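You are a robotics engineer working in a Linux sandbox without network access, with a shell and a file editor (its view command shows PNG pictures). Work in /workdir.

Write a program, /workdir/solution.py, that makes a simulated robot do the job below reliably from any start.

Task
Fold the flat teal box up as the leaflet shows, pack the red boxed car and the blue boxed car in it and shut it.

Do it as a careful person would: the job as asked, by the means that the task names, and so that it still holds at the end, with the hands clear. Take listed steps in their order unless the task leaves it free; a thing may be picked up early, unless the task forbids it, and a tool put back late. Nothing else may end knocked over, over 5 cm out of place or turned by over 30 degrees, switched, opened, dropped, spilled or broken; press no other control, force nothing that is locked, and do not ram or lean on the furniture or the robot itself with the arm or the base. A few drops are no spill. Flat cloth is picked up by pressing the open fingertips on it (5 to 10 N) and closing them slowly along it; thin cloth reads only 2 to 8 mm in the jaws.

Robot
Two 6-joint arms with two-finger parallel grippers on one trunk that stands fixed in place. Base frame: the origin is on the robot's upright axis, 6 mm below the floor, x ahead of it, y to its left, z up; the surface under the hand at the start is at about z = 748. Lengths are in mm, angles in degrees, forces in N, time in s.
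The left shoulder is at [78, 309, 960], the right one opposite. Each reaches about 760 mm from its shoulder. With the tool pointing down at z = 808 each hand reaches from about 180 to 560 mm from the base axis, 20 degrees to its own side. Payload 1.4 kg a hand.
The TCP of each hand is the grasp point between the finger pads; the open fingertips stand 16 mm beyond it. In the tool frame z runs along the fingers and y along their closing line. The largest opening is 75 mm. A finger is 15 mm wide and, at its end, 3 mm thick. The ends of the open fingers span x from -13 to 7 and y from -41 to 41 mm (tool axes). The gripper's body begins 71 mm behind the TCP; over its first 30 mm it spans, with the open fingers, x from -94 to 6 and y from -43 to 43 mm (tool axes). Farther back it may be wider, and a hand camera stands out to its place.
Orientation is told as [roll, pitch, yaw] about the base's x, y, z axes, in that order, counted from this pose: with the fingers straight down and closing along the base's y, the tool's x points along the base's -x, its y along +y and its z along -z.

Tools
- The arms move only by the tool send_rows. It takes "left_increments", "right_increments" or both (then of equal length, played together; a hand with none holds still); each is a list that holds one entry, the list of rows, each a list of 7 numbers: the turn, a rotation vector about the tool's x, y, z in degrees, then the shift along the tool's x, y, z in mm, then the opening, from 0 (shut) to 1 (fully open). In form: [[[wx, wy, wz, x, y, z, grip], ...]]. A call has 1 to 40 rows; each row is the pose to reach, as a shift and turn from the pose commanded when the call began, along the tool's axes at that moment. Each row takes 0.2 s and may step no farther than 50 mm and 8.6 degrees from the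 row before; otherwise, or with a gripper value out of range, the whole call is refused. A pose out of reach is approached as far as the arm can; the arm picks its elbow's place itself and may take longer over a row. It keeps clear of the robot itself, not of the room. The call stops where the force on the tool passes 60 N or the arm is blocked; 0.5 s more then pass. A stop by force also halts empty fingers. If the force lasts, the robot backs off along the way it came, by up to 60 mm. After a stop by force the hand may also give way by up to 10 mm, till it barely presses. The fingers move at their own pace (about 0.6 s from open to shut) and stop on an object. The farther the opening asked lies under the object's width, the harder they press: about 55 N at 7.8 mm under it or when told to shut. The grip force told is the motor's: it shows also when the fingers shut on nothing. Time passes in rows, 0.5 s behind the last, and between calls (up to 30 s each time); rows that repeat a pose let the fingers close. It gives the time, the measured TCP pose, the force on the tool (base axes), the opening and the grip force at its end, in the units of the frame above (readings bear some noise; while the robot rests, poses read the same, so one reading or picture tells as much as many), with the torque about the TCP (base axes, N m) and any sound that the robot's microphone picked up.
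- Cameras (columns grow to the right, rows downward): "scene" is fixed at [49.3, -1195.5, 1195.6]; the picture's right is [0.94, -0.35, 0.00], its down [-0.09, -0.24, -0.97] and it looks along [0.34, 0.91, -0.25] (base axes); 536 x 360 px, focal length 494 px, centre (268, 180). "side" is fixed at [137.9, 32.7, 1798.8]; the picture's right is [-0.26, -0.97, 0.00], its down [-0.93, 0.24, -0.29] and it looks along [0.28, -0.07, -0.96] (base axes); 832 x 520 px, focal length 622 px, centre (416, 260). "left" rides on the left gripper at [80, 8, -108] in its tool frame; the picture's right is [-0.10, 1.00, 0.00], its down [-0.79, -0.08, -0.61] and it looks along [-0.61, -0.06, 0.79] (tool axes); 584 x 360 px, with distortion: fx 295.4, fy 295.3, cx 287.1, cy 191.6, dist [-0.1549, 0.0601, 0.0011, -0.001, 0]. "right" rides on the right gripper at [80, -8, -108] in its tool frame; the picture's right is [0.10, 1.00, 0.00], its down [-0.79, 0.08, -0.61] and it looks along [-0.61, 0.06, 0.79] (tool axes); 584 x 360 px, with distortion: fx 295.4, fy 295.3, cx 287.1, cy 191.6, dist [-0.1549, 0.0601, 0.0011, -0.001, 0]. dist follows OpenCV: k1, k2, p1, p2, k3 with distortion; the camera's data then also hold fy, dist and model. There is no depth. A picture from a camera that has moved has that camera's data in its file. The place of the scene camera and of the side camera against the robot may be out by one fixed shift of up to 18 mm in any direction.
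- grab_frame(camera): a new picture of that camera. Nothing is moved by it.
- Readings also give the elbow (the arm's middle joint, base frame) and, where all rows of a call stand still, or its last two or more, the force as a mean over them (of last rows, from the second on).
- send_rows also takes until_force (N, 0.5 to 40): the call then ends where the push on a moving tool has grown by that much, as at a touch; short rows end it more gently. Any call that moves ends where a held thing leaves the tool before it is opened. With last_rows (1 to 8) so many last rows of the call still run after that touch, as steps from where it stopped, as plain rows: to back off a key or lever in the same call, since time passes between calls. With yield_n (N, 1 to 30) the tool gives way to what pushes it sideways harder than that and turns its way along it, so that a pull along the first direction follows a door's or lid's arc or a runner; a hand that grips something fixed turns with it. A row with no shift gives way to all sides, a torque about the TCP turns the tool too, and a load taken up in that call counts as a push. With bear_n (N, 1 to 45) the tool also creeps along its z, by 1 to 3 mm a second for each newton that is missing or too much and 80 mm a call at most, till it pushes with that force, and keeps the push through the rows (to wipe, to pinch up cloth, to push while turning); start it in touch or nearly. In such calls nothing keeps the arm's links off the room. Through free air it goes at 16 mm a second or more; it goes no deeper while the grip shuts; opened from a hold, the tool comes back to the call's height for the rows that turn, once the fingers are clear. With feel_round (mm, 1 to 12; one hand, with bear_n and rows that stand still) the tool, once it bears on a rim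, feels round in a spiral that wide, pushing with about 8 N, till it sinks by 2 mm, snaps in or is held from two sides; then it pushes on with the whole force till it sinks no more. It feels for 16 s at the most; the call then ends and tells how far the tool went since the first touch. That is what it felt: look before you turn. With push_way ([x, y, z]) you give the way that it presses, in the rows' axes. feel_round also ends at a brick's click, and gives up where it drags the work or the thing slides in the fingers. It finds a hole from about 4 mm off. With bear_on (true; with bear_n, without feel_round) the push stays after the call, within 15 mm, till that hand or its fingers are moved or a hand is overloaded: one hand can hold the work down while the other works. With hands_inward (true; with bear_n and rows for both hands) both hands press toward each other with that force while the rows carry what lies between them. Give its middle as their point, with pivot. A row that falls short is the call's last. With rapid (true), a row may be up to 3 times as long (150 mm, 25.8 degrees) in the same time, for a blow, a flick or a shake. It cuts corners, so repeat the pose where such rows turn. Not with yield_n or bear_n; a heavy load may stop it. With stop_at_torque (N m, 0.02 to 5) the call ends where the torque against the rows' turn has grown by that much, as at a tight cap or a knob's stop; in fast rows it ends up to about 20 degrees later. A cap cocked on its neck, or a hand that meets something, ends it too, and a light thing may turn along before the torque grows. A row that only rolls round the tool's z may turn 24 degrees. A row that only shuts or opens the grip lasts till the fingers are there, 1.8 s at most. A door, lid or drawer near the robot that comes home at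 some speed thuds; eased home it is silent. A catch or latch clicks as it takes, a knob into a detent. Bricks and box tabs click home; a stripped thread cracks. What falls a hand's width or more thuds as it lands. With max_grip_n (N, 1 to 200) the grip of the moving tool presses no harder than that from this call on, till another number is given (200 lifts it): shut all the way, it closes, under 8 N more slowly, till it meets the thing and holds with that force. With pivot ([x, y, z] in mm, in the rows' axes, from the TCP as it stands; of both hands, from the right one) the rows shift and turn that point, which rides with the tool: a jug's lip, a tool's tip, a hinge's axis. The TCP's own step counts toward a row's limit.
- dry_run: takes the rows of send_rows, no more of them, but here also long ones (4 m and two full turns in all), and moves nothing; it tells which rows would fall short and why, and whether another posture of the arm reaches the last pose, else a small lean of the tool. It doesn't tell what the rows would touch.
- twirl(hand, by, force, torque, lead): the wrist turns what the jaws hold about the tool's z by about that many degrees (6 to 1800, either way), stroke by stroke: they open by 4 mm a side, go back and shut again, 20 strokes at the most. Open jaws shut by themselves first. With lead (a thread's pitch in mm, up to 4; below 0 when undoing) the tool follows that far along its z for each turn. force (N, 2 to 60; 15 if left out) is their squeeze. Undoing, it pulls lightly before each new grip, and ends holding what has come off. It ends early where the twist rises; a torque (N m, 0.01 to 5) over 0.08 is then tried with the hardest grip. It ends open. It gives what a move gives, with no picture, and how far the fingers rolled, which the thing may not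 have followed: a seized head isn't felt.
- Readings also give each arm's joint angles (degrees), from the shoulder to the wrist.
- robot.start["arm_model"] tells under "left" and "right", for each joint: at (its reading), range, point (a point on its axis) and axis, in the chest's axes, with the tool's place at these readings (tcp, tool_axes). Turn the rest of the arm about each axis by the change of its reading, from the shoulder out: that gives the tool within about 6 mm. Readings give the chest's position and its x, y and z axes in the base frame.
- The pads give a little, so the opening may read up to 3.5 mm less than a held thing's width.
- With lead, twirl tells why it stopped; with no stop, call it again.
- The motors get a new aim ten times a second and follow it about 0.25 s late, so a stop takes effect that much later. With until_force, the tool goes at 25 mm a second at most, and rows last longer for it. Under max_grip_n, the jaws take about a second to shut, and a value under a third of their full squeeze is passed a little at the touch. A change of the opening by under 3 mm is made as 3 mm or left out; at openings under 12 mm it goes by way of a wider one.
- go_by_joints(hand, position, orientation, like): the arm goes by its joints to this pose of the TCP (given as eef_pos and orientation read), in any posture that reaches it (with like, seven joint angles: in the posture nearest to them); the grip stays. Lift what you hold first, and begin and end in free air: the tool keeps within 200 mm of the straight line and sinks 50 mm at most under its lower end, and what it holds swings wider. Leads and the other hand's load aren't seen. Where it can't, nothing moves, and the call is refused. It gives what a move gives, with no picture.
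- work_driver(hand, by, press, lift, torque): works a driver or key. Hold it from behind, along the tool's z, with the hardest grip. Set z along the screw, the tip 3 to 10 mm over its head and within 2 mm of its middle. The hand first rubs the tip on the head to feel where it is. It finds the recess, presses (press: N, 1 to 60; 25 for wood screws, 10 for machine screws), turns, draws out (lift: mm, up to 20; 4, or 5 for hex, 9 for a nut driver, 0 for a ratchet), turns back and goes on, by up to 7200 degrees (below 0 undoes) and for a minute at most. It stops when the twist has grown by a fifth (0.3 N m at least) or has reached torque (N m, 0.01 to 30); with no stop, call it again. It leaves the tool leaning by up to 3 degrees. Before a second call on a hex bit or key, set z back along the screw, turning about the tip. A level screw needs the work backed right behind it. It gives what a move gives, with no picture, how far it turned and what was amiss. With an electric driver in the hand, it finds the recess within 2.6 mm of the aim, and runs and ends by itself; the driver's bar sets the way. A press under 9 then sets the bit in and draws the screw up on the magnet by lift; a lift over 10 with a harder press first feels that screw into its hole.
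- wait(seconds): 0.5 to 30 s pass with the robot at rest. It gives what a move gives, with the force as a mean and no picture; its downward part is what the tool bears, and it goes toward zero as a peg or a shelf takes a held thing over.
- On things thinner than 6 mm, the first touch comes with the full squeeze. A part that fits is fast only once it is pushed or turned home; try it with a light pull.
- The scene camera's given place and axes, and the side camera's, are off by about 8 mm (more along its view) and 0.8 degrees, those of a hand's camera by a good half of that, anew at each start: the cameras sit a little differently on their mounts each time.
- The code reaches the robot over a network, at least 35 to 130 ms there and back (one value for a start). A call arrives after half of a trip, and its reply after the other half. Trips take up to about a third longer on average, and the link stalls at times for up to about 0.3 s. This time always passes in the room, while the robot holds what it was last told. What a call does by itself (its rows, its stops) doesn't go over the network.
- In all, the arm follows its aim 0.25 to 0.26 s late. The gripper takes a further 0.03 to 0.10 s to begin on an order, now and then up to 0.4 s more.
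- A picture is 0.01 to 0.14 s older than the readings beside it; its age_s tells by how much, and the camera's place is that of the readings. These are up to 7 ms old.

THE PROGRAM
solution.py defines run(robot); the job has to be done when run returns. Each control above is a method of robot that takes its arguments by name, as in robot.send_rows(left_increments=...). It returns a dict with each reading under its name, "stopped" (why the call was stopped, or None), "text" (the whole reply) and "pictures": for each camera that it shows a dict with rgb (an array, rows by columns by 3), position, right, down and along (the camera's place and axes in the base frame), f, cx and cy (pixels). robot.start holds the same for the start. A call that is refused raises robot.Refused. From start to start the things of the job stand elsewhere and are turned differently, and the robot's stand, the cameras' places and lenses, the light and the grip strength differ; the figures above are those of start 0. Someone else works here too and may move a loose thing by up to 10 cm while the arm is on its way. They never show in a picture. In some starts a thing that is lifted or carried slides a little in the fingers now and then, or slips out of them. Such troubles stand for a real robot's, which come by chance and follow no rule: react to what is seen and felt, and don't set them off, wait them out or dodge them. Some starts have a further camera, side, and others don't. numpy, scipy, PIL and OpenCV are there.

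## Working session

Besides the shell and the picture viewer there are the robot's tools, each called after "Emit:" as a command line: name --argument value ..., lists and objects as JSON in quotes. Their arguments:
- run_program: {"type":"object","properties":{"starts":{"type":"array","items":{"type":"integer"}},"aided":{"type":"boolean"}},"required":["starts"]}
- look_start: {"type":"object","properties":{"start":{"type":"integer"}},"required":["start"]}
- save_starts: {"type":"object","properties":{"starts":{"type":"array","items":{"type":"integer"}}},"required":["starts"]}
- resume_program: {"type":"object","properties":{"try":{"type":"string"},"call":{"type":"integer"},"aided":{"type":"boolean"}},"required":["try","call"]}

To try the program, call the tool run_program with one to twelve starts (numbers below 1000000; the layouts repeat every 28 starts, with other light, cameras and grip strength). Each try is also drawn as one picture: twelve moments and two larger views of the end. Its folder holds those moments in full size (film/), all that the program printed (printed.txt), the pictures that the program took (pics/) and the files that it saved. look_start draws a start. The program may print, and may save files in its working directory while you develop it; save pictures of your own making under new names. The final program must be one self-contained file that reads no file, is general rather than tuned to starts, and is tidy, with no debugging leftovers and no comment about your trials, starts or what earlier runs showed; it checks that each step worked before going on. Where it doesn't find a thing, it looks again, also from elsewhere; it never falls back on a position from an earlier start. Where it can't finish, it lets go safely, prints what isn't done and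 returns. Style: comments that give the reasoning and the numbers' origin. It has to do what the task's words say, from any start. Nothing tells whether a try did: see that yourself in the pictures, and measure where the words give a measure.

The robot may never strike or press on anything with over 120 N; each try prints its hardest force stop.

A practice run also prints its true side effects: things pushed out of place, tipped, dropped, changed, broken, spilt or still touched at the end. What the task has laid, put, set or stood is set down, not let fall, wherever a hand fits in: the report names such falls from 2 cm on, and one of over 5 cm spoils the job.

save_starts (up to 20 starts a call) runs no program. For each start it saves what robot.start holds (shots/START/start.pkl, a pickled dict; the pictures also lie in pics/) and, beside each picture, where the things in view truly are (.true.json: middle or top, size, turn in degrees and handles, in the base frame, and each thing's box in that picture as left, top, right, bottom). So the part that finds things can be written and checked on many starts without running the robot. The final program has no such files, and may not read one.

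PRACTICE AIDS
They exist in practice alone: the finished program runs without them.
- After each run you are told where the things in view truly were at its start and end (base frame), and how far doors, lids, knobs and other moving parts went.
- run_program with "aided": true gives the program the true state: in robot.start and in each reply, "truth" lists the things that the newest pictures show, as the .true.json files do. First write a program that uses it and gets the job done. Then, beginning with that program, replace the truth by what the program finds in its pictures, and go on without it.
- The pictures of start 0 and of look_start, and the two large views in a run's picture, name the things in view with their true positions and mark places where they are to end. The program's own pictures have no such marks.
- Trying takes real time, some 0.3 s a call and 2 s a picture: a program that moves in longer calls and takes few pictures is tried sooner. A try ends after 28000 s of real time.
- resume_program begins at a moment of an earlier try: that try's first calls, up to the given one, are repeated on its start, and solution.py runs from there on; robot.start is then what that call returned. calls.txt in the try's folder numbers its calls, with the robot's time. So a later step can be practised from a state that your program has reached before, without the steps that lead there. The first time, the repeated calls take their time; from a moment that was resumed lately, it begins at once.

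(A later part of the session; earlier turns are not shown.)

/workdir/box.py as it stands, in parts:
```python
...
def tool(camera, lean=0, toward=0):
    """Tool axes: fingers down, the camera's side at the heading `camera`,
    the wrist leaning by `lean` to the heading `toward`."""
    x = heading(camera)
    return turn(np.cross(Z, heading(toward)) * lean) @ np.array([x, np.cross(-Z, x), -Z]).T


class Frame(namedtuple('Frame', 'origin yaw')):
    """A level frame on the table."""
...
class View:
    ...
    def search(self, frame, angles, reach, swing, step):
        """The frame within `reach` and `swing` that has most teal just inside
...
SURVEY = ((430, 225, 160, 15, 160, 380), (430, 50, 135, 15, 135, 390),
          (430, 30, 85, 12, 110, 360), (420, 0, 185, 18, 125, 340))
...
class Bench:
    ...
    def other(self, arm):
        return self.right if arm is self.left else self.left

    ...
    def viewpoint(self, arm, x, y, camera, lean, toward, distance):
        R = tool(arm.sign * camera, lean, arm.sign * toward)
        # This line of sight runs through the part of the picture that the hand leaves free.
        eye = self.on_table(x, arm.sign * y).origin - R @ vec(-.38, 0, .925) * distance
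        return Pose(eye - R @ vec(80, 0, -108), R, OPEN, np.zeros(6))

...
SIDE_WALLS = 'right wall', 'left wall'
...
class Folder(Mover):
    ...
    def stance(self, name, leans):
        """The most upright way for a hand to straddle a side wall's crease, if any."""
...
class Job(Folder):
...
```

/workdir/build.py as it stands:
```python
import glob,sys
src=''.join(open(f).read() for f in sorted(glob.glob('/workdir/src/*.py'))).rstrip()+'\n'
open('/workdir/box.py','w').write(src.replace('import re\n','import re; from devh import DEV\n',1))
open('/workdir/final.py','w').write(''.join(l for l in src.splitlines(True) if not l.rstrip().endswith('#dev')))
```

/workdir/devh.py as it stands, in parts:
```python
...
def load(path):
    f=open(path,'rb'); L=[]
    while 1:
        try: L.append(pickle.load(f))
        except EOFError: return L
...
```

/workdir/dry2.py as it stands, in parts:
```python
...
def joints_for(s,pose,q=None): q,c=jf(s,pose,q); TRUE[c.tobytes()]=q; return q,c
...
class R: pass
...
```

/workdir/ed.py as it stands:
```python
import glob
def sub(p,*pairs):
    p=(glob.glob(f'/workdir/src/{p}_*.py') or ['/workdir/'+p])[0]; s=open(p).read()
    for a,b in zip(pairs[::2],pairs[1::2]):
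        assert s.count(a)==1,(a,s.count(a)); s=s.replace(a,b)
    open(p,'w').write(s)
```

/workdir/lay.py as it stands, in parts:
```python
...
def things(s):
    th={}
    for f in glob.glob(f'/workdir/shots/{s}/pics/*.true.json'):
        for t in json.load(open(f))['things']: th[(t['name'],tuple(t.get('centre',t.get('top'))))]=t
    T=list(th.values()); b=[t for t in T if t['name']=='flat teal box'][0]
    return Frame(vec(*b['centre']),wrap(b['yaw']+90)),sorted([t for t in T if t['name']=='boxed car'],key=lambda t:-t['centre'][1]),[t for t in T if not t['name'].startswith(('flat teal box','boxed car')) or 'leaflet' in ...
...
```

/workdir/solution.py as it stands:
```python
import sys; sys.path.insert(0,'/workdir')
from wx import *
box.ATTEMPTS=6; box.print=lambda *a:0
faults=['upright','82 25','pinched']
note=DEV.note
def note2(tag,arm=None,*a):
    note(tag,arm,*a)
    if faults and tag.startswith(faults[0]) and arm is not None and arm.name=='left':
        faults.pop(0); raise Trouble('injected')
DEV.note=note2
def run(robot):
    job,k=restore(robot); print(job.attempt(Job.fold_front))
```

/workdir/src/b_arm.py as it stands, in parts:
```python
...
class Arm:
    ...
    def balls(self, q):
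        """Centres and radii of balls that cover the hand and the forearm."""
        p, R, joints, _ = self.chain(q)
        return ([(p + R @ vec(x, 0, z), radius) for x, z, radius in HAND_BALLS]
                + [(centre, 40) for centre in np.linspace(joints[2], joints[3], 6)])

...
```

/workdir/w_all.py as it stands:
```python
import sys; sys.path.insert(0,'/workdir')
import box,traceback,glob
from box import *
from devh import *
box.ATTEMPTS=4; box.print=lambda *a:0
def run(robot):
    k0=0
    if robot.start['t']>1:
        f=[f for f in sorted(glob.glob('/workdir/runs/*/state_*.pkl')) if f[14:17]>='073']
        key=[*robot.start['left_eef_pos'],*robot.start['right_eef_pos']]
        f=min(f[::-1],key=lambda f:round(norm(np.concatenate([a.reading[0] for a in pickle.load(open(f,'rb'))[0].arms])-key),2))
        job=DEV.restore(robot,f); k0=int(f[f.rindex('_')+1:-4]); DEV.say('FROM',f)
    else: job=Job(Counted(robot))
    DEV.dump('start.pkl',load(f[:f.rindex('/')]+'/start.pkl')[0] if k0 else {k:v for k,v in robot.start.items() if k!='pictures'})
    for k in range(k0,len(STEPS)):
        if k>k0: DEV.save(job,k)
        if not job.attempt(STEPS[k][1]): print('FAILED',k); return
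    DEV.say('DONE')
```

```bash
cd /workdir && cat > t39.py <<'EOF'
import sys,glob,re,numpy as np,collections
for a in sys.argv[1:]:
  for r in sorted(glob.glob(f'/workdir/runs/{a}*')):
    ang={}; out=collections.OrderedDict(); cur=None; st=None; box=''
    for l in open(r+'/dev.txt'):
        w=l.split()
        if w[2]=='stance':
            m=re.findall(r'\[(.*?)\]',l); x,z=[np.array(k.split(),float) for k in m]; st=f"{w[3][0]}>{w[4][2]} a{w[6][:-1]} c{'180' if x[0]<0 else '0'} l{-np.degrees(np.arcsin(z[0]))/10:.0f}"
        if w[2] in('look','NOTE','car','stance','bring','bites'): continue
        b=re.search(r'<(\S+) (\S+) \S+ (\S+) \S+>',l)
        if b: box=','.join(b.groups())
        if w[2]=='shut':
            t=[float(x) for x in re.search(r'\[(.*?)\]',l)[1].split()]; n=('LS' if t[1]>0 else 'RS') if t[0]<100 else None
            cur=n and ang.get(n,0)<8 and (n,t,box)
        for k,v in re.findall(r'\b([A-Z]+)(-?\d+)',l): ang[k]=int(v)
        if w[2]=='open' and cur: out.setdefault(st,[cur[2],[],[]]); out[st][1].append(ang.get(cur[0],0)>7); out[st][2].append(cur[1][2])
    print(r[14:].replace('start',''),' | '.join(f'{k} @{v[0]} z{np.mean(v[2]):.0f} {sum(v[1])}/{len(v[1])}' for k,v in out.items()))
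EOF
python t39.py 06[1-6] 073 081
```

```text
061_0 r>r a0 c180 l-0 @366,-65,28 z-11 1/1 | r>l a0 c180 l-0 @349,3,1 z-13 1/1
061_14 l>r a-40 c180 l-0 @423,9,-67 z-10 1/1 | l>l a0 c180 l-0 @347,3,0 z-10 1/1
061_15 l>r a0 c180 l-0 @441,125,8 z-15 1/2 | l>l a0 c180 l-0 @343,0,0 z-11 0/1 | r>l a0 c180 l-0 @343,1,0 z-13 1/1
061_6 r>r a-20 c180 l-1 @438,-33,7 z-7 1/1
062_0 r>r a0 c180 l-0 @366,-65,28 z-11 1/1 | l>l a-20 c180 l-0 @350,5,1 z-8 1/1
062_101 r>r a0 c180 l-0 @339,-51,6 z-8 1/1 | r>l a0 c180 l-0 @337,12,1 z-12 1/1
062_102 l>r a-40 c180 l-0 @418,56,0 z-10 1/1 | l>l a0 c180 l-0 @334,6,0 z-7 1/1
062_15 l>r a0 c180 l-0 @441,125,8 z-15 1/3 | l>l a0 c180 l-0 @344,5,0 z-10 1/2
063_101 r>r a0 c180 l-0 @339,-51,6 z-8 1/1 | r>l a40 c180 l-1 @338,13,1 z-13 1/1
063_102 l>r a-40 c180 l-0 @418,56,0 z-9 1/1 | l>l a0 c180 l-0 @338,8,-1 z-7 0/2
063_15 l>r a0 c180 l-0 @441,125,8 z-15 1/2 | l>l a0 c180 l-0 @344,4,0 z-10 1/2
064_15 
065_15 
066_0 r>r a0 c180 l-0 @366,-64,28 z-11 1/1 | l>l a-20 c180 l-0 @349,5,1 z-7 1/1
066_101 r>r a0 c180 l-0 @339,-51,6 z-8 1/1 | r>l a0 c180 l-0 @337,12,1 z-12 1/1
066_102 l>r a-40 c180 l-0 @418,56,0 z-10 1/1 | l>l a0 c180 l-0 @333,5,-1 z-7 1/1
066_15 l>r a0 c180 l-0 @441,125,8 z-14 1/3 | l>l a0 c180 l-0 @346,4,1 z-10 1/1
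073_1 l>r a0 c180 l-0 @365,22,-16 z-9 1/1 | l>l a-20 c180 l-0 @339,8,1 z-6 1/1
073_2 
073_3 l>r a0 c180 l-0 @363,51,17 z-11 1/1 | l>l a0 c180 l-0 @343,6,1 z-8 1/1
073_4 r>r a0 c180 l-0 @339,35,29 z-12 1/1
073_5 r>r a0 c180 l-1 @419,-65,-15 z-7 1/1 | l>l a-20 c180 l-0 @335,1,-1 z-8 1/1
073_7 l>r a-40 c180 l-0 @392,-38,-36 z-9 0/12 | l>r a-20 c180 l-0 @439,16,-37 z-10 0/3 | l>r a0 c180 l-1 @480,55,-43 z-9 1/2 | r>l a40 c180 l-1 @330,6,0 z-9 1/1
073_8 r>r a-20 c180 l-0 @362,-1,15 z-6 1/1 | r>l a40 c180 l-1 @326,2,-1 z-8 1/1
073_9 r>r a-20 c180 l-1 @420,21,15 z-12 1/1 | l>l a0 c180 l-0 @352,7,-1 z-10 1/1
081_10 l>r a-40 c0 l-0 @437,51,21 z-12 1/1 | l>l a0 c180 l-0 @349,13,0 z-7 1/1
081_11 l>r a-40 c180 l-1 @431,49,13 z-10 1/1 | l>l a0 c180 l-0 @338,13,0 z-7 1/1
081_12 l>r a20 c180 l-0 @338,-16,-33 z-10 1/1 | l>l a-20 c180 l-0 @341,4,0 z-7 1/1
081_13 r>r a0 c180 l-0 @307,-11,26 z-8 1/1 | l>l a0 c180 l-0 @337,10,2 z-7 1/1
081_16 r>r a20 c180 l-0 @316,-49,-14 z-5 1/1 | r>l a0 c180 l-0 @335,-6,-2 z-8 1/1
081_17 r>r a0 c180 l-0 @339,-51,6 z-7 1/1 | r>l a0 c180 l-0 @336,11,2 z-11 1/1
081_18 l>r a-40 c180 l-0 @418,55,0 z-10 1/1 | l>l a0 c180 l-0 @337,9,-1 z-8 1/1
081_19 
081_2 l>r a20 c180 l1 @280,84,16 z-7 1/22 | l>l a20 c180 l1 @285,76,15 z-5 0/20 | l>l a0 c180 l-0 @335,7,1 z-7 1/1
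081_4 r>r a0 c180 l-0 @339,35,29 z-12 1/1 | l>l a0 c180 l-0 @350,13,1 z-8 1/1
081_7 l>r a-40 c180 l-0 @392,-38,-36 z-9 1/3 | r>l a40 c180 l-1 @329,5,0 z-9 1/1
081_8 r>r a-20 c180 l-0 @365,0,15 z-6 1/1
```

```bash
cd /workdir && grep -B2 dragged runs/0[6-8]*/dev.txt | grep -v "^--" | cut -c1-130 | head -30; python - <<'EOF'
from ed import sub
sub('i','''    def stance(self, name, leans):
        """The most upright way for a hand to straddle a side wall's crease, if any."""''','''    def stance(self, name, leans):
        """The most upright way for a hand to straddle a side wall's crease, if any.
        It may lean toward its camera only: the other way the fingertips don't bite."""''',"tool(camera, lean)\n            spot","tool(camera, lean, camera)\n            spot","(0, -10, 10, -20, 20)","(0, 10, 20)")
sub('j',"(0, -10, 10)","(0, 10)")
EOF
python build.py; cat > t40.py <<'EOF'
from dry2 import *
for s in range(28):
    R.start=pickle.load(open(f'/workdir/shots/{s}/start.pkl','rb')); j=Job(R); f,cars,_=lay.things(s); out=[]
    j.frame=Frame(f.origin-Z*1.5,f.yaw)
    for a in j.arms: j.other(a).neighbour=a.balls(a.joints_for(j.viewpoint(a,*SURVEY[0]))[0])
    for n in SIDE_WALLS:
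        st=j.stance(n,(0,10,20)); out.append(st and f'{st[0].name[0]} a{st[2]} c{st[3][0,0]:.0f} l{np.degrees(np.arcsin(abs(st[3][0,2]))):.0f}')
    print(s,f.origin.round(),round(f.yaw),out)
EOF
python t40.py
```

```text
runs/061_start14/dev.txt-41 80s look r 0.89/228 [-1.6 -0.6  0.5  0.1]
runs/061_start14/dev.txt-46 91s look r 0.94/223 [-0.7 -1.1  1.  -0.9]
runs/061_start14/dev.txt:46 91s dragged <424 9 741 -67 0> 
runs/073_start8/dev.txt-31 61s look l 0.92/199 [-1.2  0.3 -0.4  0. ]
runs/073_start8/dev.txt-36 72s look l 0.95/221 [-0.6 -0.9  2.  -0. ]
runs/073_start8/dev.txt:36 72s dragged <362 -1 739 15 0> 
runs/081_start8/dev.txt-31 67s look l 0.96/209 [-0.9  0.5 -0.6  0.1]
runs/081_start8/dev.txt-36 77s look l 0.96/212 [-0.8 -0.4  1.8  0.5]
runs/081_start8/dev.txt:36 77s dragged <365 0 739 15 0> 
0 [366. -64. 747.] 28 ['r a0 c-1 l0', 'r a0 c-1 l0']
1 [365.  24. 739.] -16 ['l a0 c-1 l0', 'l a0 c-1 l0']
2 [280.  84. 733.] 16 [None, None]
3 [362.  52. 741.] 17 ['l a0 c-1 l0', 'l a40 c-1 l10']
4 [339.  36. 736.] 29 ['r a0 c-1 l0', None]
5 [419. -65. 744.] -15 ['r a0 c-1 l10', 'r a-40 c-1 l0']
6 [438. -33. 737.] 7 ['r a-40 c-1 l0', 'r a-20 c-1 l10']
7 [393. -36. 733.] -36 [None, 'l a-20 c-1 l0']
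8 [438.  54. 739.] 16 ['l a-40 c-1 l10', 'l a-40 c-1 l10']
9 [420.  21. 739.] 15 ['r a-20 c-1 l10', 'r a-40 c-1 l10']
10 [437.  51. 733.] 21 ['l a-40 c1 l0', 'l a20 c-1 l20']
11 [431.  50. 746.] 13 ['l a-40 c-1 l10', 'l a-20 c-1 l10']
12 [339. -14. 735.] -33 [None, 'l a0 c-1 l0']
13 [307. -11. 739.] 25 ['r a0 c-1 l0', None]
14 [494. -13. 741.] -76 [None, None]
15 [441. 126. 743.] 8 ['l a-20 c-1 l0', 'l a0 c-1 l0']
16 [316. -48. 736.] -14 ['r a40 c-1 l0', 'r a40 c-1 l0']
17 [339. -50. 749.] 6 ['r a0 c-1 l0', 'r a0 c-1 l0']
18 [418.  56. 733.] 0 ['l a-40 c-1 l0', 'l a-20 c-1 l0']
19 [308.  77. 742.] 4 ['l a20 c-1 l0', 'l a20 c-1 l0']
20 [401. -14. 742.] -8 ['l a-20 c-1 l10', 'l a-20 c-1 l10']
21 [359.  41. 740.] 33 ['l a0 c-1 l0', None]
22 [336. -84. 751.] 3 ['r a0 c-1 l0', 'r a0 c-1 l0']
23 [390.  33. 739.] 30 ['l a0 c1 l0', None]
24 [347. -73. 743.] -17 ['r a0 c-1 l0', 'r a0 c-1 l0']
25 [298.  83. 738.] -12 ['l a40 c-1 l0', 'l a0 c-1 l0']
26 [357. -22. 745.] 28 ['r a0 c-1 l0', 'r a0 c-1 l0']
27 [352.  36. 745.] -19 ['l a0 c-1 l0', 'l a0 c-1 l0']
```

```bash
cd /workdir && timeout 550 python dry2.py all 2>&1 | cut -c1-170 | head -30; cp w_all.py solution.py; sed -i 's/box.ATTEMPTS=4/box.ATTEMPTS=5/' w_all.py solution.py
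```

```text
(no output)
```

Emit:
run_program --starts '[2,16,19,7,20,21,22,23,24,25,26,27]' --aided true

```text
start 2: the program ran to its end; ended at 1137 s after 585 calls; force stops 0; side effects: none; picture: runs/087_start2/film.png
truly, at the start (base frame, mm): flat teal box middle [280.0, 84.0, 733.0], turned -74.0 degrees; boxed car middle [374.0, 375.0, 747.0], turned -167.0 degrees; flat teal box inside top [282.0, 84.0, 735.0], turned -74.0 degrees; boxed car middle [282.0, -123.0, 747.0], turned -169.0 degrees; flat teal box right side middle [307.0, -11.0, 733.0], turned to 0.0 degrees (shut 90.0, open 0.0); flat teal box right front ear middle [218.0, -36.0, 733.0], turned to -0.0 degrees (shut 90.0, open 0.0); flat teal box front wall middle [193.0, 59.0, 733.0], turned to -0.0 degrees (shut 90.0, open 0.0); flat teal box wall top middle [169.0, 52.0, 733.0], turned to -0.0 degrees (shut 90.0, open 0.0); flat teal box right back ear middle [394.0, 14.0, 733.0], turned to 0.0 degrees (shut 90.0, open 0.0); flat teal box inner wall middle [145.0, 45.0, 733.0], turned to 0.0 degrees (shut 90.0, open 0.0); flat teal box back wall middle [368.0, 109.0, 733.0], turned to -0.0 degrees (shut 90.0, open 0.0); flat teal box left side middle [253.0, 178.0, 733.0], turned to 0.0 degrees (shut 90.0, open 0.0); flat teal box left front ear middle [164.0, 153.0, 733.0], turned to -0.0 degrees (shut 90.0, open 0.0); flat teal box left back ear middle [340.0, 203.0, 733.0], turned to 0.0 degrees (shut 90.0, open 0.0); flat teal box right lid wing middle [476.0, 48.0, 733.0], turned to 0.0 degrees (shut 90.0, open 0.0); flat teal box lid middle [450.0, 132.0, 733.0], turned to -0.0 degrees (shut 90.0, open 0.0)
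truly, at the end (base frame, mm): flat teal box middle [337.0, 39.0, 733.0], turned -155.0 degrees; flat teal box inside top [338.0, 37.0, 735.0], turned -155.0 degrees; boxed car middle [314.0, 22.0, 750.0], turned -66.0 degrees; intake manifold middle [395.0, -277.0, 744.0], turned -86.0 degrees; carburetor middle [287.0, -365.0, 744.0], turned -86.0 degrees; finned valve cover middle [396.0, -357.0, 741.0], turned -86.0 degrees; flat teal box wall top middle [309.0, 99.0, 777.0], turned to 80.8 degrees (shut 90.0, open 0.0); flat teal box left front ear middle [354.0, 120.0, 755.0], turned to 89.5 degrees (shut 90.0, open 0.0); flat teal box front wall middle [308.0, 102.0, 755.0], turned to 89.4 degrees (shut 90.0, open 0.0); flat teal box lid flap middle [313.0, 91.0, 760.0], turned to 86.9 degrees (shut 90.0, open 0.0); flat teal box inner wall middle [311.0, 95.0, 756.0], turned to 98.1 degrees (shut 90.0, open 0.0); flat teal box right front ear middle [264.0, 77.0, 755.0], turned to 89.5 degrees (shut 90.0, open 0.0); flat teal box left lid wing middle [405.0, 66.0, 761.0], turned to 88.6 degrees (shut 90.0, open 0.0); flat teal box left side middle [407.0, 72.0, 755.0], turned to 89.0 degrees (shut 90.0, open 0.0); square mast middle [313.0, 519.0, 813.0], turned -86.0 degrees; flat teal box lid middle [340.0, 32.0, 777.0], turned to 92.5 degrees (shut 90.0, open 0.0)
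truly, parts that move: flat teal box right side turns from 90 (shut) to 0 (open) degrees: 0 at the start, 0 to 133.8 on the way, 89 at the end; flat teal box right front ear turns from 90 (shut) to 0 (open) degrees: -0 at the start, -0 to 146.2 on the way, 89.5 at the end; flat teal box front wall turns from 90 (shut) to 0 (open) degrees: -0 at the start, -0 to 90.7 on the way, 89.4 at the end; flat teal box wall top turns from 90 (shut) to 0 (open) degrees: -0 at the start, -0 to 84.8 on the way, 80.8 at the end; flat teal box right back ear turns from 90 (shut) to 0 (open) degrees: 0 at the start, -10.8 to 172 on the way, 89.6 at the end; flat teal box inner wall turns from 90 (shut) to 0 (open) degrees: 0 at the start, 0 to 129.1 on the way, 98.1 at the end; flat teal box back wall turns from 90 (shut) to 0 (open) degrees: -0 at the start, -2.5 to 90.6 on the way, 87.1 at the end; flat teal box left side turns from 90 (shut) to 0 (open) degrees: 0 at the start, 0 to 149.8 on the way, 89 at the end

start 16: the program ran to its end; ended at 811 s after 405 calls; force stops 0; side effects: boxed car broken; picture: runs/087_start16/film.png
truly, at the start (base frame, mm): flat teal box middle [316.0, -48.0, 736.0], turned -104.0 degrees; boxed car middle [474.0, 129.0, 747.0], turned -169.0 degrees; flat teal box inside top [318.0, -48.0, 737.0], turned -104.0 degrees; boxed car middle [332.0, -304.0, 747.0], turned 126.0 degrees; flat teal box right back ear middle [380.0, -164.0, 736.0], turned to 0.0 degrees (shut 90.0, open 0.0); flat teal box right side middle [293.0, -143.0, 736.0], turned to 0.0 degrees (shut 90.0, open 0.0); square mast middle [415.0, 353.0, 821.0], turned -94.0 degrees; flat teal box right lid wing middle [469.0, -176.0, 736.0],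 turned to 0.0 degrees (shut 90.0, open 0.0); flat teal box back wall middle [404.0, -69.0, 736.0], turned to -0.0 degrees (shut 90.0, open 0.0); block battery middle [278.0, 402.0, 745.0], turned -94.0 degrees; flat teal box right front ear middle [203.0, -121.0, 736.0], turned to -0.0 degrees (shut 90.0, open 0.0); knurled top nut middle [273.0, 477.0, 746.0], turned 176.0 degrees; flat teal box lid middle [487.0, -90.0, 736.0], turned to -0.0 degrees (shut 90.0, open 0.0); battery cover middle [273.0, 322.0, 747.0], turned -94.0 degrees; flat teal box front wall middle [228.0, -27.0, 736.0], turned to -0.0 degrees (shut 90.0, open 0.0); white lamp pod middle [275.0, 568.0, 746.0], turned -94.0 degrees
truly, at the end (base frame, mm): flat teal box middle [332.0, 29.0, 736.0], turned -159.0 degrees; boxed car middle [362.0, 35.0, 750.0], turned 111.0 degrees; flat teal box inside top [333.0, 28.0, 737.0], turned -159.0 degrees; boxed car middle [304.0, 17.0, 750.0], turned -69.0 degrees; square mast middle [415.0, 353.0, 821.0], turned -94.0 degrees; battery cover middle [273.0, 322.0, 747.0], turned -94.0 degrees; flat teal box wall top middle [308.0, 91.0, 780.0], turned to 80.6 degrees (shut 90.0, open 0.0); flat teal box left front ear middle [354.0, 109.0, 758.0], turned to 89.5 degrees (shut 90.0, open 0.0); block battery middle [278.0, 402.0, 745.0], turned -94.0 degrees; flat teal box front wall middle [307.0, 94.0, 758.0], turned to 89.4 degrees (shut 90.0, open 0.0); flat teal box inner wall middle [309.0, 87.0, 759.0], turned to 98.4 degrees (shut 90.0, open 0.0); flat teal box lid flap middle [311.0, 83.0, 761.0], turned to 86.3 degrees (shut 90.0, open 0.0); flat teal box right front ear middle [262.0, 73.0, 758.0], turned to 89.5 degrees (shut 90.0, open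 0.0); intake manifold middle [383.0, -447.0, 746.0], turned -94.0 degrees; flat teal box right back ear middle [307.0, -51.0, 758.0], turned to 89.5 degrees (shut 90.0, open 0.0); flat teal box left side middle [404.0, 57.0, 758.0], turned to 89.1 degrees (shut 90.0, open 0.0)
truly, parts that move: flat teal box right back ear turns from 90 (shut) to 0 (open) degrees: 0 at the start, -1.9 to 172 on the way, 89.5 at the end; flat teal box right side turns from 90 (shut) to 0 (open) degrees: 0 at the start, 0 to 134.7 on the way, 89.1 at the end; flat teal box right lid wing turns from 90 (shut) to 0 (open) degrees: 0 at the start, 0 to 172 on the way, 90.9 at the end; flat teal box back wall turns from 90 (shut) to 0 (open) degrees: -0 at the start, -1.5 to 90.6 on the way, 87.1 at the end; flat teal box right front ear turns from 90 (shut) to 0 (open) degrees: -0 at the start, -0.9 to 146.5 on the way, 89.5 at the end; flat teal box lid turns from 90 (shut) to 0 (open) degrees: -0 at the start, -0.6 to 93.2 on the way, 93.2 at the end; flat teal box front wall turns from 90 (shut) to 0 (open) degrees: -0 at the start, -0 to 90.7 on the way, 89.4 at the end; flat teal box left front ear turns from 90 (shut) to 0 (open) degrees: -0 at the start, -37.3 to 152.9 on the way, 89.5 at the end

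start 19: the program ran to its end; ended at 782 s after 385 calls; force stops 0; side effects: none; picture: runs/087_start19/film.png
truly, at the start (base frame, mm): flat teal box middle [308.0, 77.0, 742.0], turned -86.0 degrees; boxed car middle [415.0, 380.0, 756.0], turned 46.0 degrees; flat teal box inside top [310.0, 77.0, 744.0], turned -86.0 degrees; boxed car middle [313.0, -111.0, 756.0], turned 173.0 degrees; flat teal box left back ear middle [392.0, 181.0, 742.0], turned to 0.0 degrees (shut 90.0, open 0.0); flat teal box right side middle [315.0, -21.0, 742.0], turned to 0.0 degrees (shut 90.0, open 0.0); flat teal box right front ear middle [223.0, -27.0, 742.0], turned to -0.0 degrees (shut 90.0, open 0.0); flat teal box left side middle [302.0, 175.0, 742.0], turned to 0.0 degrees (shut 90.0, open 0.0); flat teal box front wall middle [218.0, 71.0, 742.0], turned to -0.0 degrees (shut 90.0, open 0.0); flat teal box left lid wing middle [481.0, 177.0, 742.0], turned to 0.0 degrees (shut 90.0, open 0.0); flat teal box wall top middle [193.0, 69.0, 742.0], turned to -0.0 degrees (shut 90.0, open 0.0); flat teal box right back ear middle [405.0, -14.0, 742.0], turned to 0.0 degrees (shut 90.0, open 0.0); flat teal box inner wall middle [169.0, 68.0, 742.0], turned to -0.0 degrees (shut 90.0, open 0.0); flat teal box back wall middle [399.0, 84.0, 742.0], turned to -0.0 degrees (shut 90.0, open 0.0); flat teal box left front ear middle [209.0, 169.0, 742.0], turned to -0.0 degrees (shut 90.0, open 0.0); square mast middle [347.0, 528.0, 823.0], turned -85.0 degrees
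truly, at the end (base frame, mm): flat teal box middle [341.0, 35.0, 742.0], turned -155.0 degrees; boxed car middle [369.0, 43.0, 759.0], turned -65.0 degrees; flat teal box inside top [341.0, 33.0, 744.0], turned -155.0 degrees; boxed car middle [317.0, 19.0, 759.0], turned -65.0 degrees; crank pulley middle [333.0, -277.0, 749.0], turned -85.0 degrees; carburetor middle [335.0, -357.0, 753.0], turned -85.0 degrees; flat teal box wall top middle [313.0, 95.0, 786.0], turned to 83.8 degrees (shut 90.0, open 0.0); intake manifold middle [442.0, -267.0, 753.0], turned -85.0 degrees; flat teal box left front ear middle [358.0, 115.0, 764.0], turned to 89.5 degrees (shut 90.0, open 0.0); flat teal box front wall middle [312.0, 98.0, 764.0], turned to 89.3 degrees (shut 90.0, open 0.0); finned valve cover middle [445.0, -347.0, 750.0], turned -85.0 degrees; flat teal box inner wall middle [315.0, 92.0, 765.0], turned to 95.2 degrees (shut 90.0, open 0.0); flat teal box lid flap middle [317.0, 87.0, 762.0], turned to 83.9 degrees (shut 90.0, open 0.0); flat teal box right front ear middle [268.0, 74.0, 764.0], turned to 89.5 degrees (shut 90.0, open 0.0); flat teal box left side middle [410.0, 67.0, 764.0], turned to 90.3 degrees (shut 90.0, open 0.0); flat teal box right back ear middle [321.0, -47.0, 764.0], turned to 89.6 degrees (shut 90.0, open 0.0)
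truly, parts that move: flat teal box left back ear turns from 90 (shut) to 0 (open) degrees: 0 at the start, -59.3 to 172 on the way, 89.4 at the end; flat teal box right side turns from 90 (shut) to 0 (open) degrees: 0 at the start, 0 to 134.1 on the way, 89.7 at the end; flat teal box right front ear turns from 90 (shut) to 0 (open) degrees: -0 at the start, -0 to 146.7 on the way, 89.5 at the end; flat teal box left side turns from 90 (shut) to 0 (open) degrees: 0 at the start, 0 to 155.8 on the way, 90.3 at the end; flat teal box front wall turns from 90 (shut) to 0 (open) degrees: -0 at the start, -0 to 90.9 on the way, 89.3 at the end; flat teal box left lid wing turns from 90 (shut) to 0 (open) degrees: 0 at the start, 0 to 171.3 on the way, 90.5 at the end; flat teal box wall top turns from 90 (shut) to 0 (open) degrees: -0 at the start, -0 to 98.7 on the way, 83.8 at the end; flat teal box right back ear turns from 90 (shut) to 0 (open) degrees: 0 at the start, -0.3 to 172 on the way, 89.6 at the end

start 7: the program ran to its end; ended at 893 s after 425 calls; force stops 0; side effects: none; picture: runs/087_start7/film.png
truly, at the start (base frame, mm): flat teal box middle [393.0, -36.0, 733.0], turned -126.0 degrees; boxed car middle [394.0, 193.0, 745.0], turned 61.0 degrees; flat teal box inside top [395.0, -37.0, 734.0], turned -126.0 degrees; boxed car middle [303.0, -206.0, 745.0], turned 164.0 degrees; flat teal box wall top middle [300.0, 32.0, 733.0], turned to -0.0 degrees (shut 90.0, open 0.0); flat teal box inner wall middle [280.0, 46.0, 733.0], turned to 0.0 degrees (shut 90.0, open 0.0); flat teal box right back ear middle [408.0, -168.0, 733.0], turned to 0.0 degrees (shut 90.0, open 0.0); flat teal box front wall middle [320.0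, 17.0, 733.0], turned to -0.0 degrees (shut 90.0, open 0.0); flat teal box right side middle [335.0, -116.0, 733.0], turned to 0.0 degrees (shut 90.0, open 0.0); flat teal box left front ear middle [376.0, 98.0, 733.0], turned to -0.0 degrees (shut 90.0, open 0.0); flat teal box left side middle [451.0, 43.0, 733.0], turned to 0.0 degrees (shut 90.0, open 0.0); flat teal box back wall middle [467.0, -90.0, 733.0], turned to -0.0 degrees (shut 90.0, open 0.0); flat teal box right lid wing middle [486.0, -213.0, 733.0], turned to 0.0 degrees (shut 90.0, open 0.0); flat teal box right front ear middle [261.0, -61.0, 733.0], turned to -0.0 degrees (shut 90.0, open 0.0); flat teal box lid middle [536.0, -140.0, 733.0], turned to -0.0 degrees (shut 90.0, open 0.0); flat teal box left back ear middle [524.0, -10.0, 733.0], turned to 0.0 degrees (shut 90.0, open 0.0)
truly, at the end (base frame, mm): flat teal box middle [326.0, 35.0, 733.0], turned -155.0 degrees; flat teal box inside top [327.0, 33.0, 734.0], turned -155.0 degrees; boxed car middle [300.0, 20.0, 748.0], turned -65.0 degrees; battery cover middle [341.0, 369.0, 745.0], turned -96.0 degrees; flat teal box wall top middle [298.0, 95.0, 776.0], turned to 81.0 degrees (shut 90.0, open 0.0); crank pulley middle [317.0, -392.0, 740.0], turned -96.0 degrees; flat teal box left front ear middle [343.0, 116.0, 754.0], turned to 89.5 degrees (shut 90.0, open 0.0); square mast middle [484.0, 395.0, 824.0], turned -96.0 degrees; flat teal box front wall middle [297.0, 98.0, 754.0], turned to 89.4 degrees (shut 90.0, open 0.0); flat teal box inner wall middle [300.0, 91.0, 756.0], turned to 98.0 degrees (shut 90.0, open 0.0); flat teal box lid flap middle [302.0, 87.0, 752.0], turned to 84.1 degrees (shut 90.0, open 0.0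); intake manifold middle [426.0, -403.0, 743.0], turned -96.0 degrees; block battery middle [349.0, 448.0, 741.0], turned -96.0 degrees; flat teal box right front ear middle [253.0, 73.0, 754.0], turned to 89.5 degrees (shut 90.0, open 0.0); carburetor middle [304.0, -472.0, 744.0], turned -96.0 degrees; flat teal box left side middle [395.0, 68.0, 754.0], turned to 89.7 degrees (shut 90.0, open 0.0)
truly, parts that move: flat teal box wall top turns from 90 (shut) to 0 (open) degrees: -0 at the start, -0 to 85.9 on the way, 81 at the end; flat teal box inner wall turns from 90 (shut) to 0 (open) degrees: 0 at the start, 0 to 118.7 on the way, 98 at the end; flat teal box right back ear turns from 90 (shut) to 0 (open) degrees: 0 at the start, -0.2 to 172 on the way, 89.3 at the end; flat teal box front wall turns from 90 (shut) to 0 (open) degrees: -0 at the start, -0 to 90.7 on the way, 89.4 at the end; flat teal box right side turns from 90 (shut) to 0 (open) degrees: 0 at the start, 0 to 130.4 on the way, 89.7 at the end; flat teal box left front ear turns from 90 (shut) to 0 (open) degrees: -0 at the start, -76.2 to 145.1 on the way, 89.5 at the end; flat teal box left side turns from 90 (shut) to 0 (open) degrees: 0 at the start, 0 to 160.2 on the way, 89.7 at the end; flat teal box back wall turns from 90 (shut) to 0 (open) degrees: -0 at the start, -2.5 to 90.6 on the way, 87.3 at the end

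start 20: the program ran to its end; ended at 798 s after 384 calls; force stops 0; side effects: none; picture: runs/087_start20/film.png
truly, at the start (base frame, mm): flat teal box middle [401.0, -14.0, 742.0], turned -98.0 degrees; boxed car middle [461.0, 234.0, 756.0], turned 92.0 degrees; flat teal box inside top [403.0, -14.0, 744.0], turned -98.0 degrees; boxed car middle [426.0, -188.0, 756.0], turned 161.0 degrees; battery cover middle [338.0, 420.0, 754.0], turned -94.0 degrees; block battery middle [344.0, 499.0, 751.0], turned -94.0 degrees; square mast middle [480.0, 450.0, 826.0], turned -94.0 degrees; flat teal box right front ear middle [296.0, -99.0, 742.0], turned to -0.0 degrees (shut 90.0, open 0.0); knurled top nut middle [339.0, 575.0, 752.0], turned 176.0 degrees; flat teal box right side middle [388.0, -112.0, 742.0], turned to 0.0 degrees (shut 90.0, open 0.0); flat teal box front wall middle [311.0, -2.0, 742.0], turned to -0.0 degrees (shut 90.0, open 0.0); flat teal box wall top middle [287.0, 2.0, 742.0], turned to -0.0 degrees (shut 90.0, open 0.0); flat teal box inner wall middle [262.0, 5.0, 742.0], turned to 0.0 degrees (shut 90.0, open 0.0); white lamp pod middle [342.0, 665.0, 753.0], turned -94.0 degrees; crank pulley middle [334.0, -342.0, 749.0], turned -94.0 degrees; flat teal box right back ear middle [477.0, -124.0, 742.0], turned to 0.0 degrees (shut 90.0, open 0.0)
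truly, at the end (base frame, mm): flat teal box middle [338.0, 35.0, 742.0], turned -156.0 degrees; boxed car middle [368.0, 42.0, 759.0], turned 114.0 degrees; flat teal box inside top [339.0, 34.0, 744.0], turned -156.0 degrees; boxed car middle [312.0, 16.0, 759.0], turned -67.0 degrees; crank pulley middle [334.0, -342.0, 749.0], turned -94.0 degrees; flat teal box wall top middle [312.0, 96.0, 786.0], turned to 82.2 degrees (shut 90.0, open 0.0); flat teal box left front ear middle [357.0, 116.0, 764.0], turned to 89.5 degrees (shut 90.0, open 0.0); flat teal box front wall middle [310.0, 99.0, 764.0], turned to 89.4 degrees (shut 90.0, open 0.0); battery cover middle [338.0, 420.0, 754.0], turned -94.0 degrees; flat teal box lid flap middle [315.0, 88.0, 769.0], turned to 86.9 degrees (shut 90.0, open 0.0); flat teal box inner wall middle [313.0, 92.0, 765.0], turned to 96.7 degrees (shut 90.0, open 0.0); carburetor middle [324.0, -421.0, 753.0], turned -94.0 degrees; intake manifold middle [444.0, -350.0, 753.0], turned -94.0 degrees; flat teal box right front ear middle [266.0, 76.0, 764.0], turned to 89.5 degrees (shut 90.0, open 0.0); square mast middle [480.0, 450.0, 826.0], turned -94.0 degrees; flat teal box left lid wing middle [405.0, 60.0, 770.0], turned to 94.8 degrees (shut 90.0, open 0.0)
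truly, parts that move: flat teal box right front ear turns from 90 (shut) to 0 (open) degrees: -0 at the start, -0.8 to 145.5 on the way, 89.5 at the end; flat teal box right side turns from 90 (shut) to 0 (open) degrees: 0 at the start, 0 to 134.6 on the way, 89 at the end; flat teal box front wall turns from 90 (shut) to 0 (open) degrees: -0 at the start, -0 to 90.7 on the way, 89.4 at the end; flat teal box wall top turns from 90 (shut) to 0 (open) degrees: -0 at the start, -0 to 84.6 on the way, 82.2 at the end; flat teal box inner wall turns from 90 (shut) to 0 (open) degrees: 0 at the start, 0 to 121.5 on the way, 96.7 at the end; flat teal box right back ear turns from 90 (shut) to 0 (open) degrees: 0 at the start, -1.3 to 172 on the way, 89.4 at the end; flat teal box left front ear turns from 90 (shut) to 0 (open) degrees: -0 at the start, -38.3 to 151.8 on the way, 89.5 at the end; flat teal box left side turns from 90 (shut) to 0 (open) degrees: 0 at the start, 0 to 149.5 on the way, 89 at the end

start 21: the program ran to its end; ended at 788 s after 392 calls; force stops 0; side effects: none; picture: runs/087_start21/film.png
truly, at the start (base frame, mm): flat teal box middle [359.0, 41.0, 740.0], turned -57.0 degrees; boxed car middle [333.0, 281.0, 752.0], turned -123.0 degrees; flat teal box inside top [360.0, 42.0, 741.0], turned -57.0 degrees; boxed car middle [581.0, -139.0, 752.0], turned -36.0 degrees; carburetor middle [339.0, -409.0, 750.0], turned -89.0 degrees; finned valve cover middle [449.0, -408.0, 748.0], turned -89.0 degrees; flat teal box left back ear middle [381.0, 172.0, 740.0], turned to 0.0 degrees (shut 90.0, open 0.0); flat teal box left side middle [305.0, 123.0, 740.0], turned to 0.0 degrees (shut 90.0, open 0.0);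 crank pulley middle [343.0, -329.0, 746.0], turned -89.0 degrees; flat teal box left lid wing middle [461.0, 212.0, 740.0], turned to 0.0 degrees (shut 90.0, open 0.0); flat teal box back wall middle [435.0, 90.0, 740.0], turned to -0.0 degrees (shut 90.0, open 0.0); intake manifold middle [453.0, -328.0, 750.0], turned -89.0 degrees; flat teal box left front ear middle [228.0, 73.0, 740.0], turned to -0.0 degrees (shut 90.0, open 0.0); flat teal box lid middle [507.0, 137.0, 740.0], turned to -0.0 degrees (shut 90.0, open 0.0); model engine leaflet middle [629.0, -537.0, 871.0], turned -89.0 degrees; flat teal box front wall middle [283.0, -9.0, 740.0], turned to -0.0 degrees (shut 90.0, open 0.0)
truly, at the end (base frame, mm): flat teal box middle [337.0, 31.0, 740.0], turned -157.0 degrees; boxed car middle [366.0, 37.0, 755.0], turned 113.0 degrees; flat teal box inside top [338.0, 30.0, 741.0], turned -157.0 degrees; boxed car middle [312.0, 16.0, 755.0], turned 112.0 degrees; crank pulley middle [343.0, -329.0, 746.0], turned -89.0 degrees; flat teal box wall top middle [311.0, 92.0, 783.0], turned to 83.8 degrees (shut 90.0, open 0.0); flat teal box left front ear middle [357.0, 111.0, 761.0], turned to 89.5 degrees (shut 90.0, open 0.0); carburetor middle [339.0, -409.0, 750.0], turned -89.0 degrees; intake manifold middle [453.0, -328.0, 750.0], turned -89.0 degrees; flat teal box front wall middle [310.0, 95.0, 761.0], turned to 89.3 degrees (shut 90.0, open 0.0); flat teal box inner wall middle [313.0, 88.0, 762.0], turned to 95.1 degrees (shut 90.0, open 0.0); battery cover middle [286.0, 430.0, 752.0], turned -89.0 degrees; flat teal box lid flap middle [315.0, 84.0, 759.0], turned to 83.9 degrees (shut 90.0, open 0.0); square mast middle [425.0, 471.0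, 830.0], turned -89.0 degrees; flat teal box right front ear middle [266.0, 73.0, 761.0], turned to 89.5 degrees (shut 90.0, open 0.0); finned valve cover middle [449.0, -408.0, 748.0], turned -89.0 degrees
truly, parts that move: flat teal box left back ear turns from 90 (shut) to 0 (open) degrees: 0 at the start, -76 to 172 on the way, 89.5 at the end; flat teal box left side turns from 90 (shut) to 0 (open) degrees: 0 at the start, 0 to 160.1 on the way, 89.7 at the end; flat teal box left lid wing turns from 90 (shut) to 0 (open) degrees: 0 at the start, 0 to 172 on the way, 91.1 at the end; flat teal box back wall turns from 90 (shut) to 0 (open) degrees: -0 at the start, -2.1 to 90.6 on the way, 87.3 at the end; flat teal box left front ear turns from 90 (shut) to 0 (open) degrees: -0 at the start, -76 to 142 on the way, 89.5 at the end; flat teal box lid turns from 90 (shut) to 0 (open) degrees: -0 at the start, -0.1 to 95.7 on the way, 95.6 at the end; flat teal box front wall turns from 90 (shut) to 0 (open) degrees: -0 at the start, -0 to 90.8 on the way, 89.3 at the end; flat teal box right front ear turns from 90 (shut) to 0 (open) degrees: -0 at the start, -0.1 to 146.6 on the way, 89.5 at the end

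start 22: the program ran to its end; ended at 743 s after 367 calls; force stops 0; side effects: none; picture: runs/087_start22/film.png
truly, at the start (base frame, mm): flat teal box middle [336.0, -84.0, 751.0], turned -87.0 degrees; boxed car middle [271.0, 186.0, 763.0], turned -84.0 degrees; flat teal box inside top [338.0, -84.0, 753.0], turned -87.0 degrees; boxed car middle [258.0, -304.0, 763.0], turned 173.0 degrees; flat teal box left front ear middle [238.0, 8.0, 751.0], turned to -0.0 degrees (shut 90.0, open 0.0); flat teal box left side middle [330.0, 14.0, 751.0], turned to 0.0 degrees (shut 90.0, open 0.0); flat teal box front wall middle [245.0, -90.0, 751.0], turned to -0.0 degrees (shut 90.0, open 0.0); flat teal box wall top middle [220.0, -91.0, 751.0], turned to -0.0 degrees (shut 90.0, open 0.0); flat teal box right front ear middle [249.0, -188.0, 751.0], turned to -0.0 degrees (shut 90.0, open 0.0); flat teal box right side middle [342.0, -182.0, 751.0], turned to 0.0 degrees (shut 90.0, open 0.0); flat teal box inner wall middle [196.0, -93.0, 751.0], turned to 0.0 degrees (shut 90.0, open 0.0); flat teal box left back ear middle [420.0, 19.0, 751.0], turned to 0.0 degrees (shut 90.0, open 0.0); crank pulley middle [256.0, -421.0, 759.0], turned -95.0 degrees; flat teal box right back ear middle [432.0, -177.0, 751.0], turned to 0.0 degrees (shut 90.0, open 0.0); flat teal box back wall middle [427.0, -79.0, 751.0], turned to -0.0 degrees (shut 90.0, open 0.0); intake manifold middle [365.0, -431.0, 761.0], turned -95.0 degrees
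truly, at the end (base frame, mm): flat teal box middle [323.0, 33.0, 751.0], turned -157.0 degrees; boxed car middle [353.0, 41.0, 766.0], turned -68.0 degrees; flat teal box inside top [324.0, 32.0, 753.0], turned -157.0 degrees; boxed car middle [297.0, 19.0, 766.0], turned -67.0 degrees; square mast middle [416.0, 368.0, 834.0], turned -95.0 degrees; battery cover middle [273.0, 340.0, 763.0], turned -95.0 degrees; flat teal box wall top middle [298.0, 94.0, 795.0], turned to 83.1 degrees (shut 90.0, open 0.0); flat teal box left front ear middle [343.0, 113.0, 773.0], turned to 89.5 degrees (shut 90.0, open 0.0); flat teal box front wall middle [296.0, 97.0, 773.0], turned to 89.4 degrees (shut 90.0, open 0.0); flat teal box inner wall middle [299.0, 90.0, 774.0], turned to 95.9 degrees (shut 90.0, open 0.0); block battery middle [280.0, 420.0, 760.0], turned -95.0 degrees; crank pulley middle [256.0, -421.0, 759.0], turned -95.0 degrees; flat teal box lid flap middle [301.0, 86.0, 771.0], turned to 84.2 degrees (shut 90.0, open 0.0); intake manifold middle [365.0, -431.0, 761.0], turned -95.0 degrees; flat teal box right front ear middle [252.0, 75.0, 773.0], turned to 89.5 degrees (shut 90.0, open 0.0); flat teal box left side middle [394.0, 63.0, 773.0], turned to 89.7 degrees (shut 90.0, open 0.0)
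truly, parts that move: flat teal box left front ear turns from 90 (shut) to 0 (open) degrees: -0 at the start, -65.2 to 141.6 on the way, 89.5 at the end; flat teal box left side turns from 90 (shut) to 0 (open) degrees: 0 at the start, 0 to 157.5 on the way, 89.7 at the end; flat teal box front wall turns from 90 (shut) to 0 (open) degrees: -0 at the start, -0 to 90.7 on the way, 89.4 at the end; flat teal box wall top turns from 90 (shut) to 0 (open) degrees: -0 at the start, -0 to 85.6 on the way, 83.1 at the end; flat teal box right front ear turns from 90 (shut) to 0 (open) degrees: -0 at the start, -0.8 to 146.2 on the way, 89.5 at the end; flat teal box right side turns from 90 (shut) to 0 (open) degrees: 0 at the start, 0 to 134.6 on the way, 89.7 at the end; flat teal box inner wall turns from 90 (shut) to 0 (open) degrees: 0 at the start, 0 to 119.9 on the way, 95.9 at the end; flat teal box left back ear turns from 90 (shut) to 0 (open) degrees: 0 at the start, -65.2 to 172 on the way, 90 at the end

start 23: the program ran to its end; ended at 847 s after 409 calls; force stops 0; side effects: none; picture: runs/087_start23/film.png
truly, at the start (base frame, mm): flat teal box middle [390.0, 33.0, 739.0], turned -60.0 degrees; boxed car middle [359.0, 291.0, 751.0], turned -158.0 degrees; flat teal box inside top [391.0, 34.0, 740.0], turned -60.0 degrees; boxed car middle [378.0, -188.0, 751.0], turned -164.0 degrees; flat teal box left side middle [341.0, 119.0, 739.0], turned to 0.0 degrees (shut 90.0, open 0.0); flat teal box left back ear middle [420.0, 163.0, 739.0], turned to 0.0 degrees (shut 90.0, open 0.0); flat teal box left front ear middle [261.0, 72.0, 739.0], turned to -0.0 degrees (shut 90.0, open 0.0); flat teal box left lid wing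 middle [502.0, 199.0, 739.0], turned to 0.0 degrees (shut 90.0, open 0.0); square mast middle [386.0, 437.0, 821.0], turned -83.0 degrees; carburetor middle [393.0, -448.0, 749.0], turned -83.0 degrees; battery cover middle [252.0, 381.0, 750.0], turned -83.0 degrees; flat teal box back wall middle [469.0, 78.0, 739.0], turned to -0.0 degrees (shut 90.0, open 0.0); crank pulley middle [389.0, -368.0, 746.0], turned -83.0 degrees; flat teal box lid middle [543.0, 121.0, 739.0], turned to -0.0 degrees (shut 90.0, open 0.0); flat teal box front wall middle [311.0, -12.0, 739.0], turned to -0.0 degrees (shut 90.0, open 0.0); flat teal box wall top middle [290.0, -24.0, 739.0], turned to -0.0 degrees (shut 90.0, open 0.0)
truly, at the end (base frame, mm): flat teal box middle [326.0, 23.0, 739.0], turned -159.0 degrees; boxed car middle [357.0, 26.0, 754.0], turned 111.0 degrees; flat teal box inside top [327.0, 21.0, 740.0], turned -159.0 degrees; boxed car middle [299.0, 9.0, 754.0], turned -70.0 degrees; flat teal box wall top middle [303.0, 85.0, 782.0], turned to 81.0 degrees (shut 90.0, open 0.0); square mast middle [386.0, 437.0, 821.0], turned -83.0 degrees; crank pulley middle [389.0, -368.0, 746.0], turned -83.0 degrees; flat teal box left front ear middle [349.0, 102.0, 761.0], turned to 89.5 degrees (shut 90.0, open 0.0); battery cover middle [252.0, 381.0, 750.0], turned -83.0 degrees; flat teal box front wall middle [302.0, 88.0, 761.0], turned to 89.4 degrees (shut 90.0, open 0.0); flat teal box inner wall middle [304.0, 81.0, 762.0], turned to 97.9 degrees (shut 90.0, open 0.0); flat teal box lid flap middle [306.0, 77.0, 760.0], turned to 84.7 degrees (shut 90.0, open 0.0); flat teal box right front ear middle [256.0, 67.0, 761.0], turned to 89.5 degrees (shut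 90.0, open 0.0); carburetor middle [393.0, -448.0, 749.0], turned -83.0 degrees; flat teal box left side middle [398.0, 50.0, 761.0], turned to 89.6 degrees (shut 90.0, open 0.0); flat teal box right back ear middle [300.0, -57.0, 760.0], turned to 89.6 degrees (shut 90.0, open 0.0)
truly, parts that move: flat teal box left side turns from 90 (shut) to 0 (open) degrees: 0 at the start, 0 to 150.7 on the way, 89.6 at the end; flat teal box left back ear turns from 90 (shut) to 0 (open) degrees: 0 at the start, -42.5 to 171.8 on the way, 89.6 at the end; flat teal box left front ear turns from 90 (shut) to 0 (open) degrees: -0 at the start, -42.6 to 143.1 on the way, 89.5 at the end; flat teal box left lid wing turns from 90 (shut) to 0 (open) degrees: 0 at the start, 0 to 172 on the way, 90.5 at the end; flat teal box back wall turns from 90 (shut) to 0 (open) degrees: -0 at the start, -1.6 to 90.6 on the way, 87.2 at the end; flat teal box lid turns from 90 (shut) to 0 (open) degrees: -0 at the start, -0.6 to 95 on the way, 94.9 at the end; flat teal box front wall turns from 90 (shut) to 0 (open) degrees: -0 at the start, -0 to 90.7 on the way, 89.4 at the end; flat teal box wall top turns from 90 (shut) to 0 (open) degrees: -0 at the start, -0 to 86 on the way, 81 at the end

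start 24: the program ran to its end; ended at 830 s after 388 calls; force stops 0; side effects: none; picture: runs/087_start24/film.png
truly, at the start (base frame, mm): flat teal box middle [347.0, -73.0, 743.0], turned -107.0 degrees; boxed car middle [331.0, 243.0, 756.0], turned 18.0 degrees; flat teal box inside top [348.0, -73.0, 744.0], turned -107.0 degrees; boxed car middle [345.0, -285.0, 755.0], turned -118.0 degrees; flat teal box right back ear middle [404.0, -193.0, 743.0], turned to 0.0 degrees (shut 90.0, open 0.0); flat teal box right side middle [318.0, -167.0, 743.0], turned to 0.0 degrees (shut 90.0, open 0.0); flat teal box right lid wing middle [492.0, -210.0, 743.0], turned to 0.0 degrees (shut 90.0, open 0.0); flat teal box back wall middle [433.0, -99.0, 743.0], turned to -0.0 degrees (shut 90.0, open 0.0); flat teal box left front ear middle [287.0, 48.0, 743.0], turned to -0.0 degrees (shut 90.0, open 0.0); flat teal box right front ear middle [229.0, -139.0, 743.0], turned to -0.0 degrees (shut 90.0, open 0.0); flat teal box wall top middle [236.0, -39.0, 743.0], turned to -0.0 degrees (shut 90.0, open 0.0); flat teal box inner wall middle [213.0, -32.0, 743.0], turned to 0.0 degrees (shut 90.0, open 0.0); flat teal box front wall middle [260.0, -46.0, 743.0], turned to -0.0 degrees (shut 90.0, open 0.0); flat teal box lid middle [515.0, -125.0, 743.0], turned to -0.0 degrees (shut 90.0, open 0.0); flat teal box left side middle [375.0, 21.0, 743.0], turned to 0.0 degrees (shut 90.0, open 0.0); intake manifold middle [338.0, -435.0, 753.0], turned -95.0 degrees
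truly, at the end (base frame, mm): flat teal box middle [329.0, 37.0, 743.0], turned -156.0 degrees; boxed car middle [358.0, 45.0, 758.0], turned -65.0 degrees; flat teal box inside top [330.0, 35.0, 744.0], turned -156.0 degrees; boxed car middle [301.0, 22.0, 758.0], turned -67.0 degrees; square mast middle [390.0, 364.0, 825.0], turned -95.0 degrees; battery cover middle [247.0, 336.0, 754.0], turned -95.0 degrees; flat teal box wall top middle [302.0, 97.0, 786.0], turned to 83.1 degrees (shut 90.0, open 0.0); flat teal box left front ear middle [347.0, 117.0, 765.0], turned to 89.5 degrees (shut 90.0, open 0.0); flat teal box front wall middle [301.0, 100.0, 765.0], turned to 89.4 degrees (shut 90.0, open 0.0); flat teal box inner wall middle [304.0, 93.0, 765.0], turned to 95.9 degrees (shut 90.0, open 0.0); block battery middle [255.0, 416.0, 752.0], turned -95.0 degrees; flat teal box lid flap middle [305.0, 89.0, 762.0], turned to 84.0 degrees (shut 90.0, open 0.0); intake manifold middle [338.0, -435.0, 753.0], turned -95.0 degrees; crank pulley middle [228.0, -425.0, 750.0], turned -95.0 degrees; flat teal box right front ear middle [257.0, 77.0, 765.0], turned to 89.5 degrees (shut 90.0, open 0.0); flat teal box left side middle [399.0, 68.0, 765.0], turned to 89.7 degrees (shut 90.0, open 0.0)
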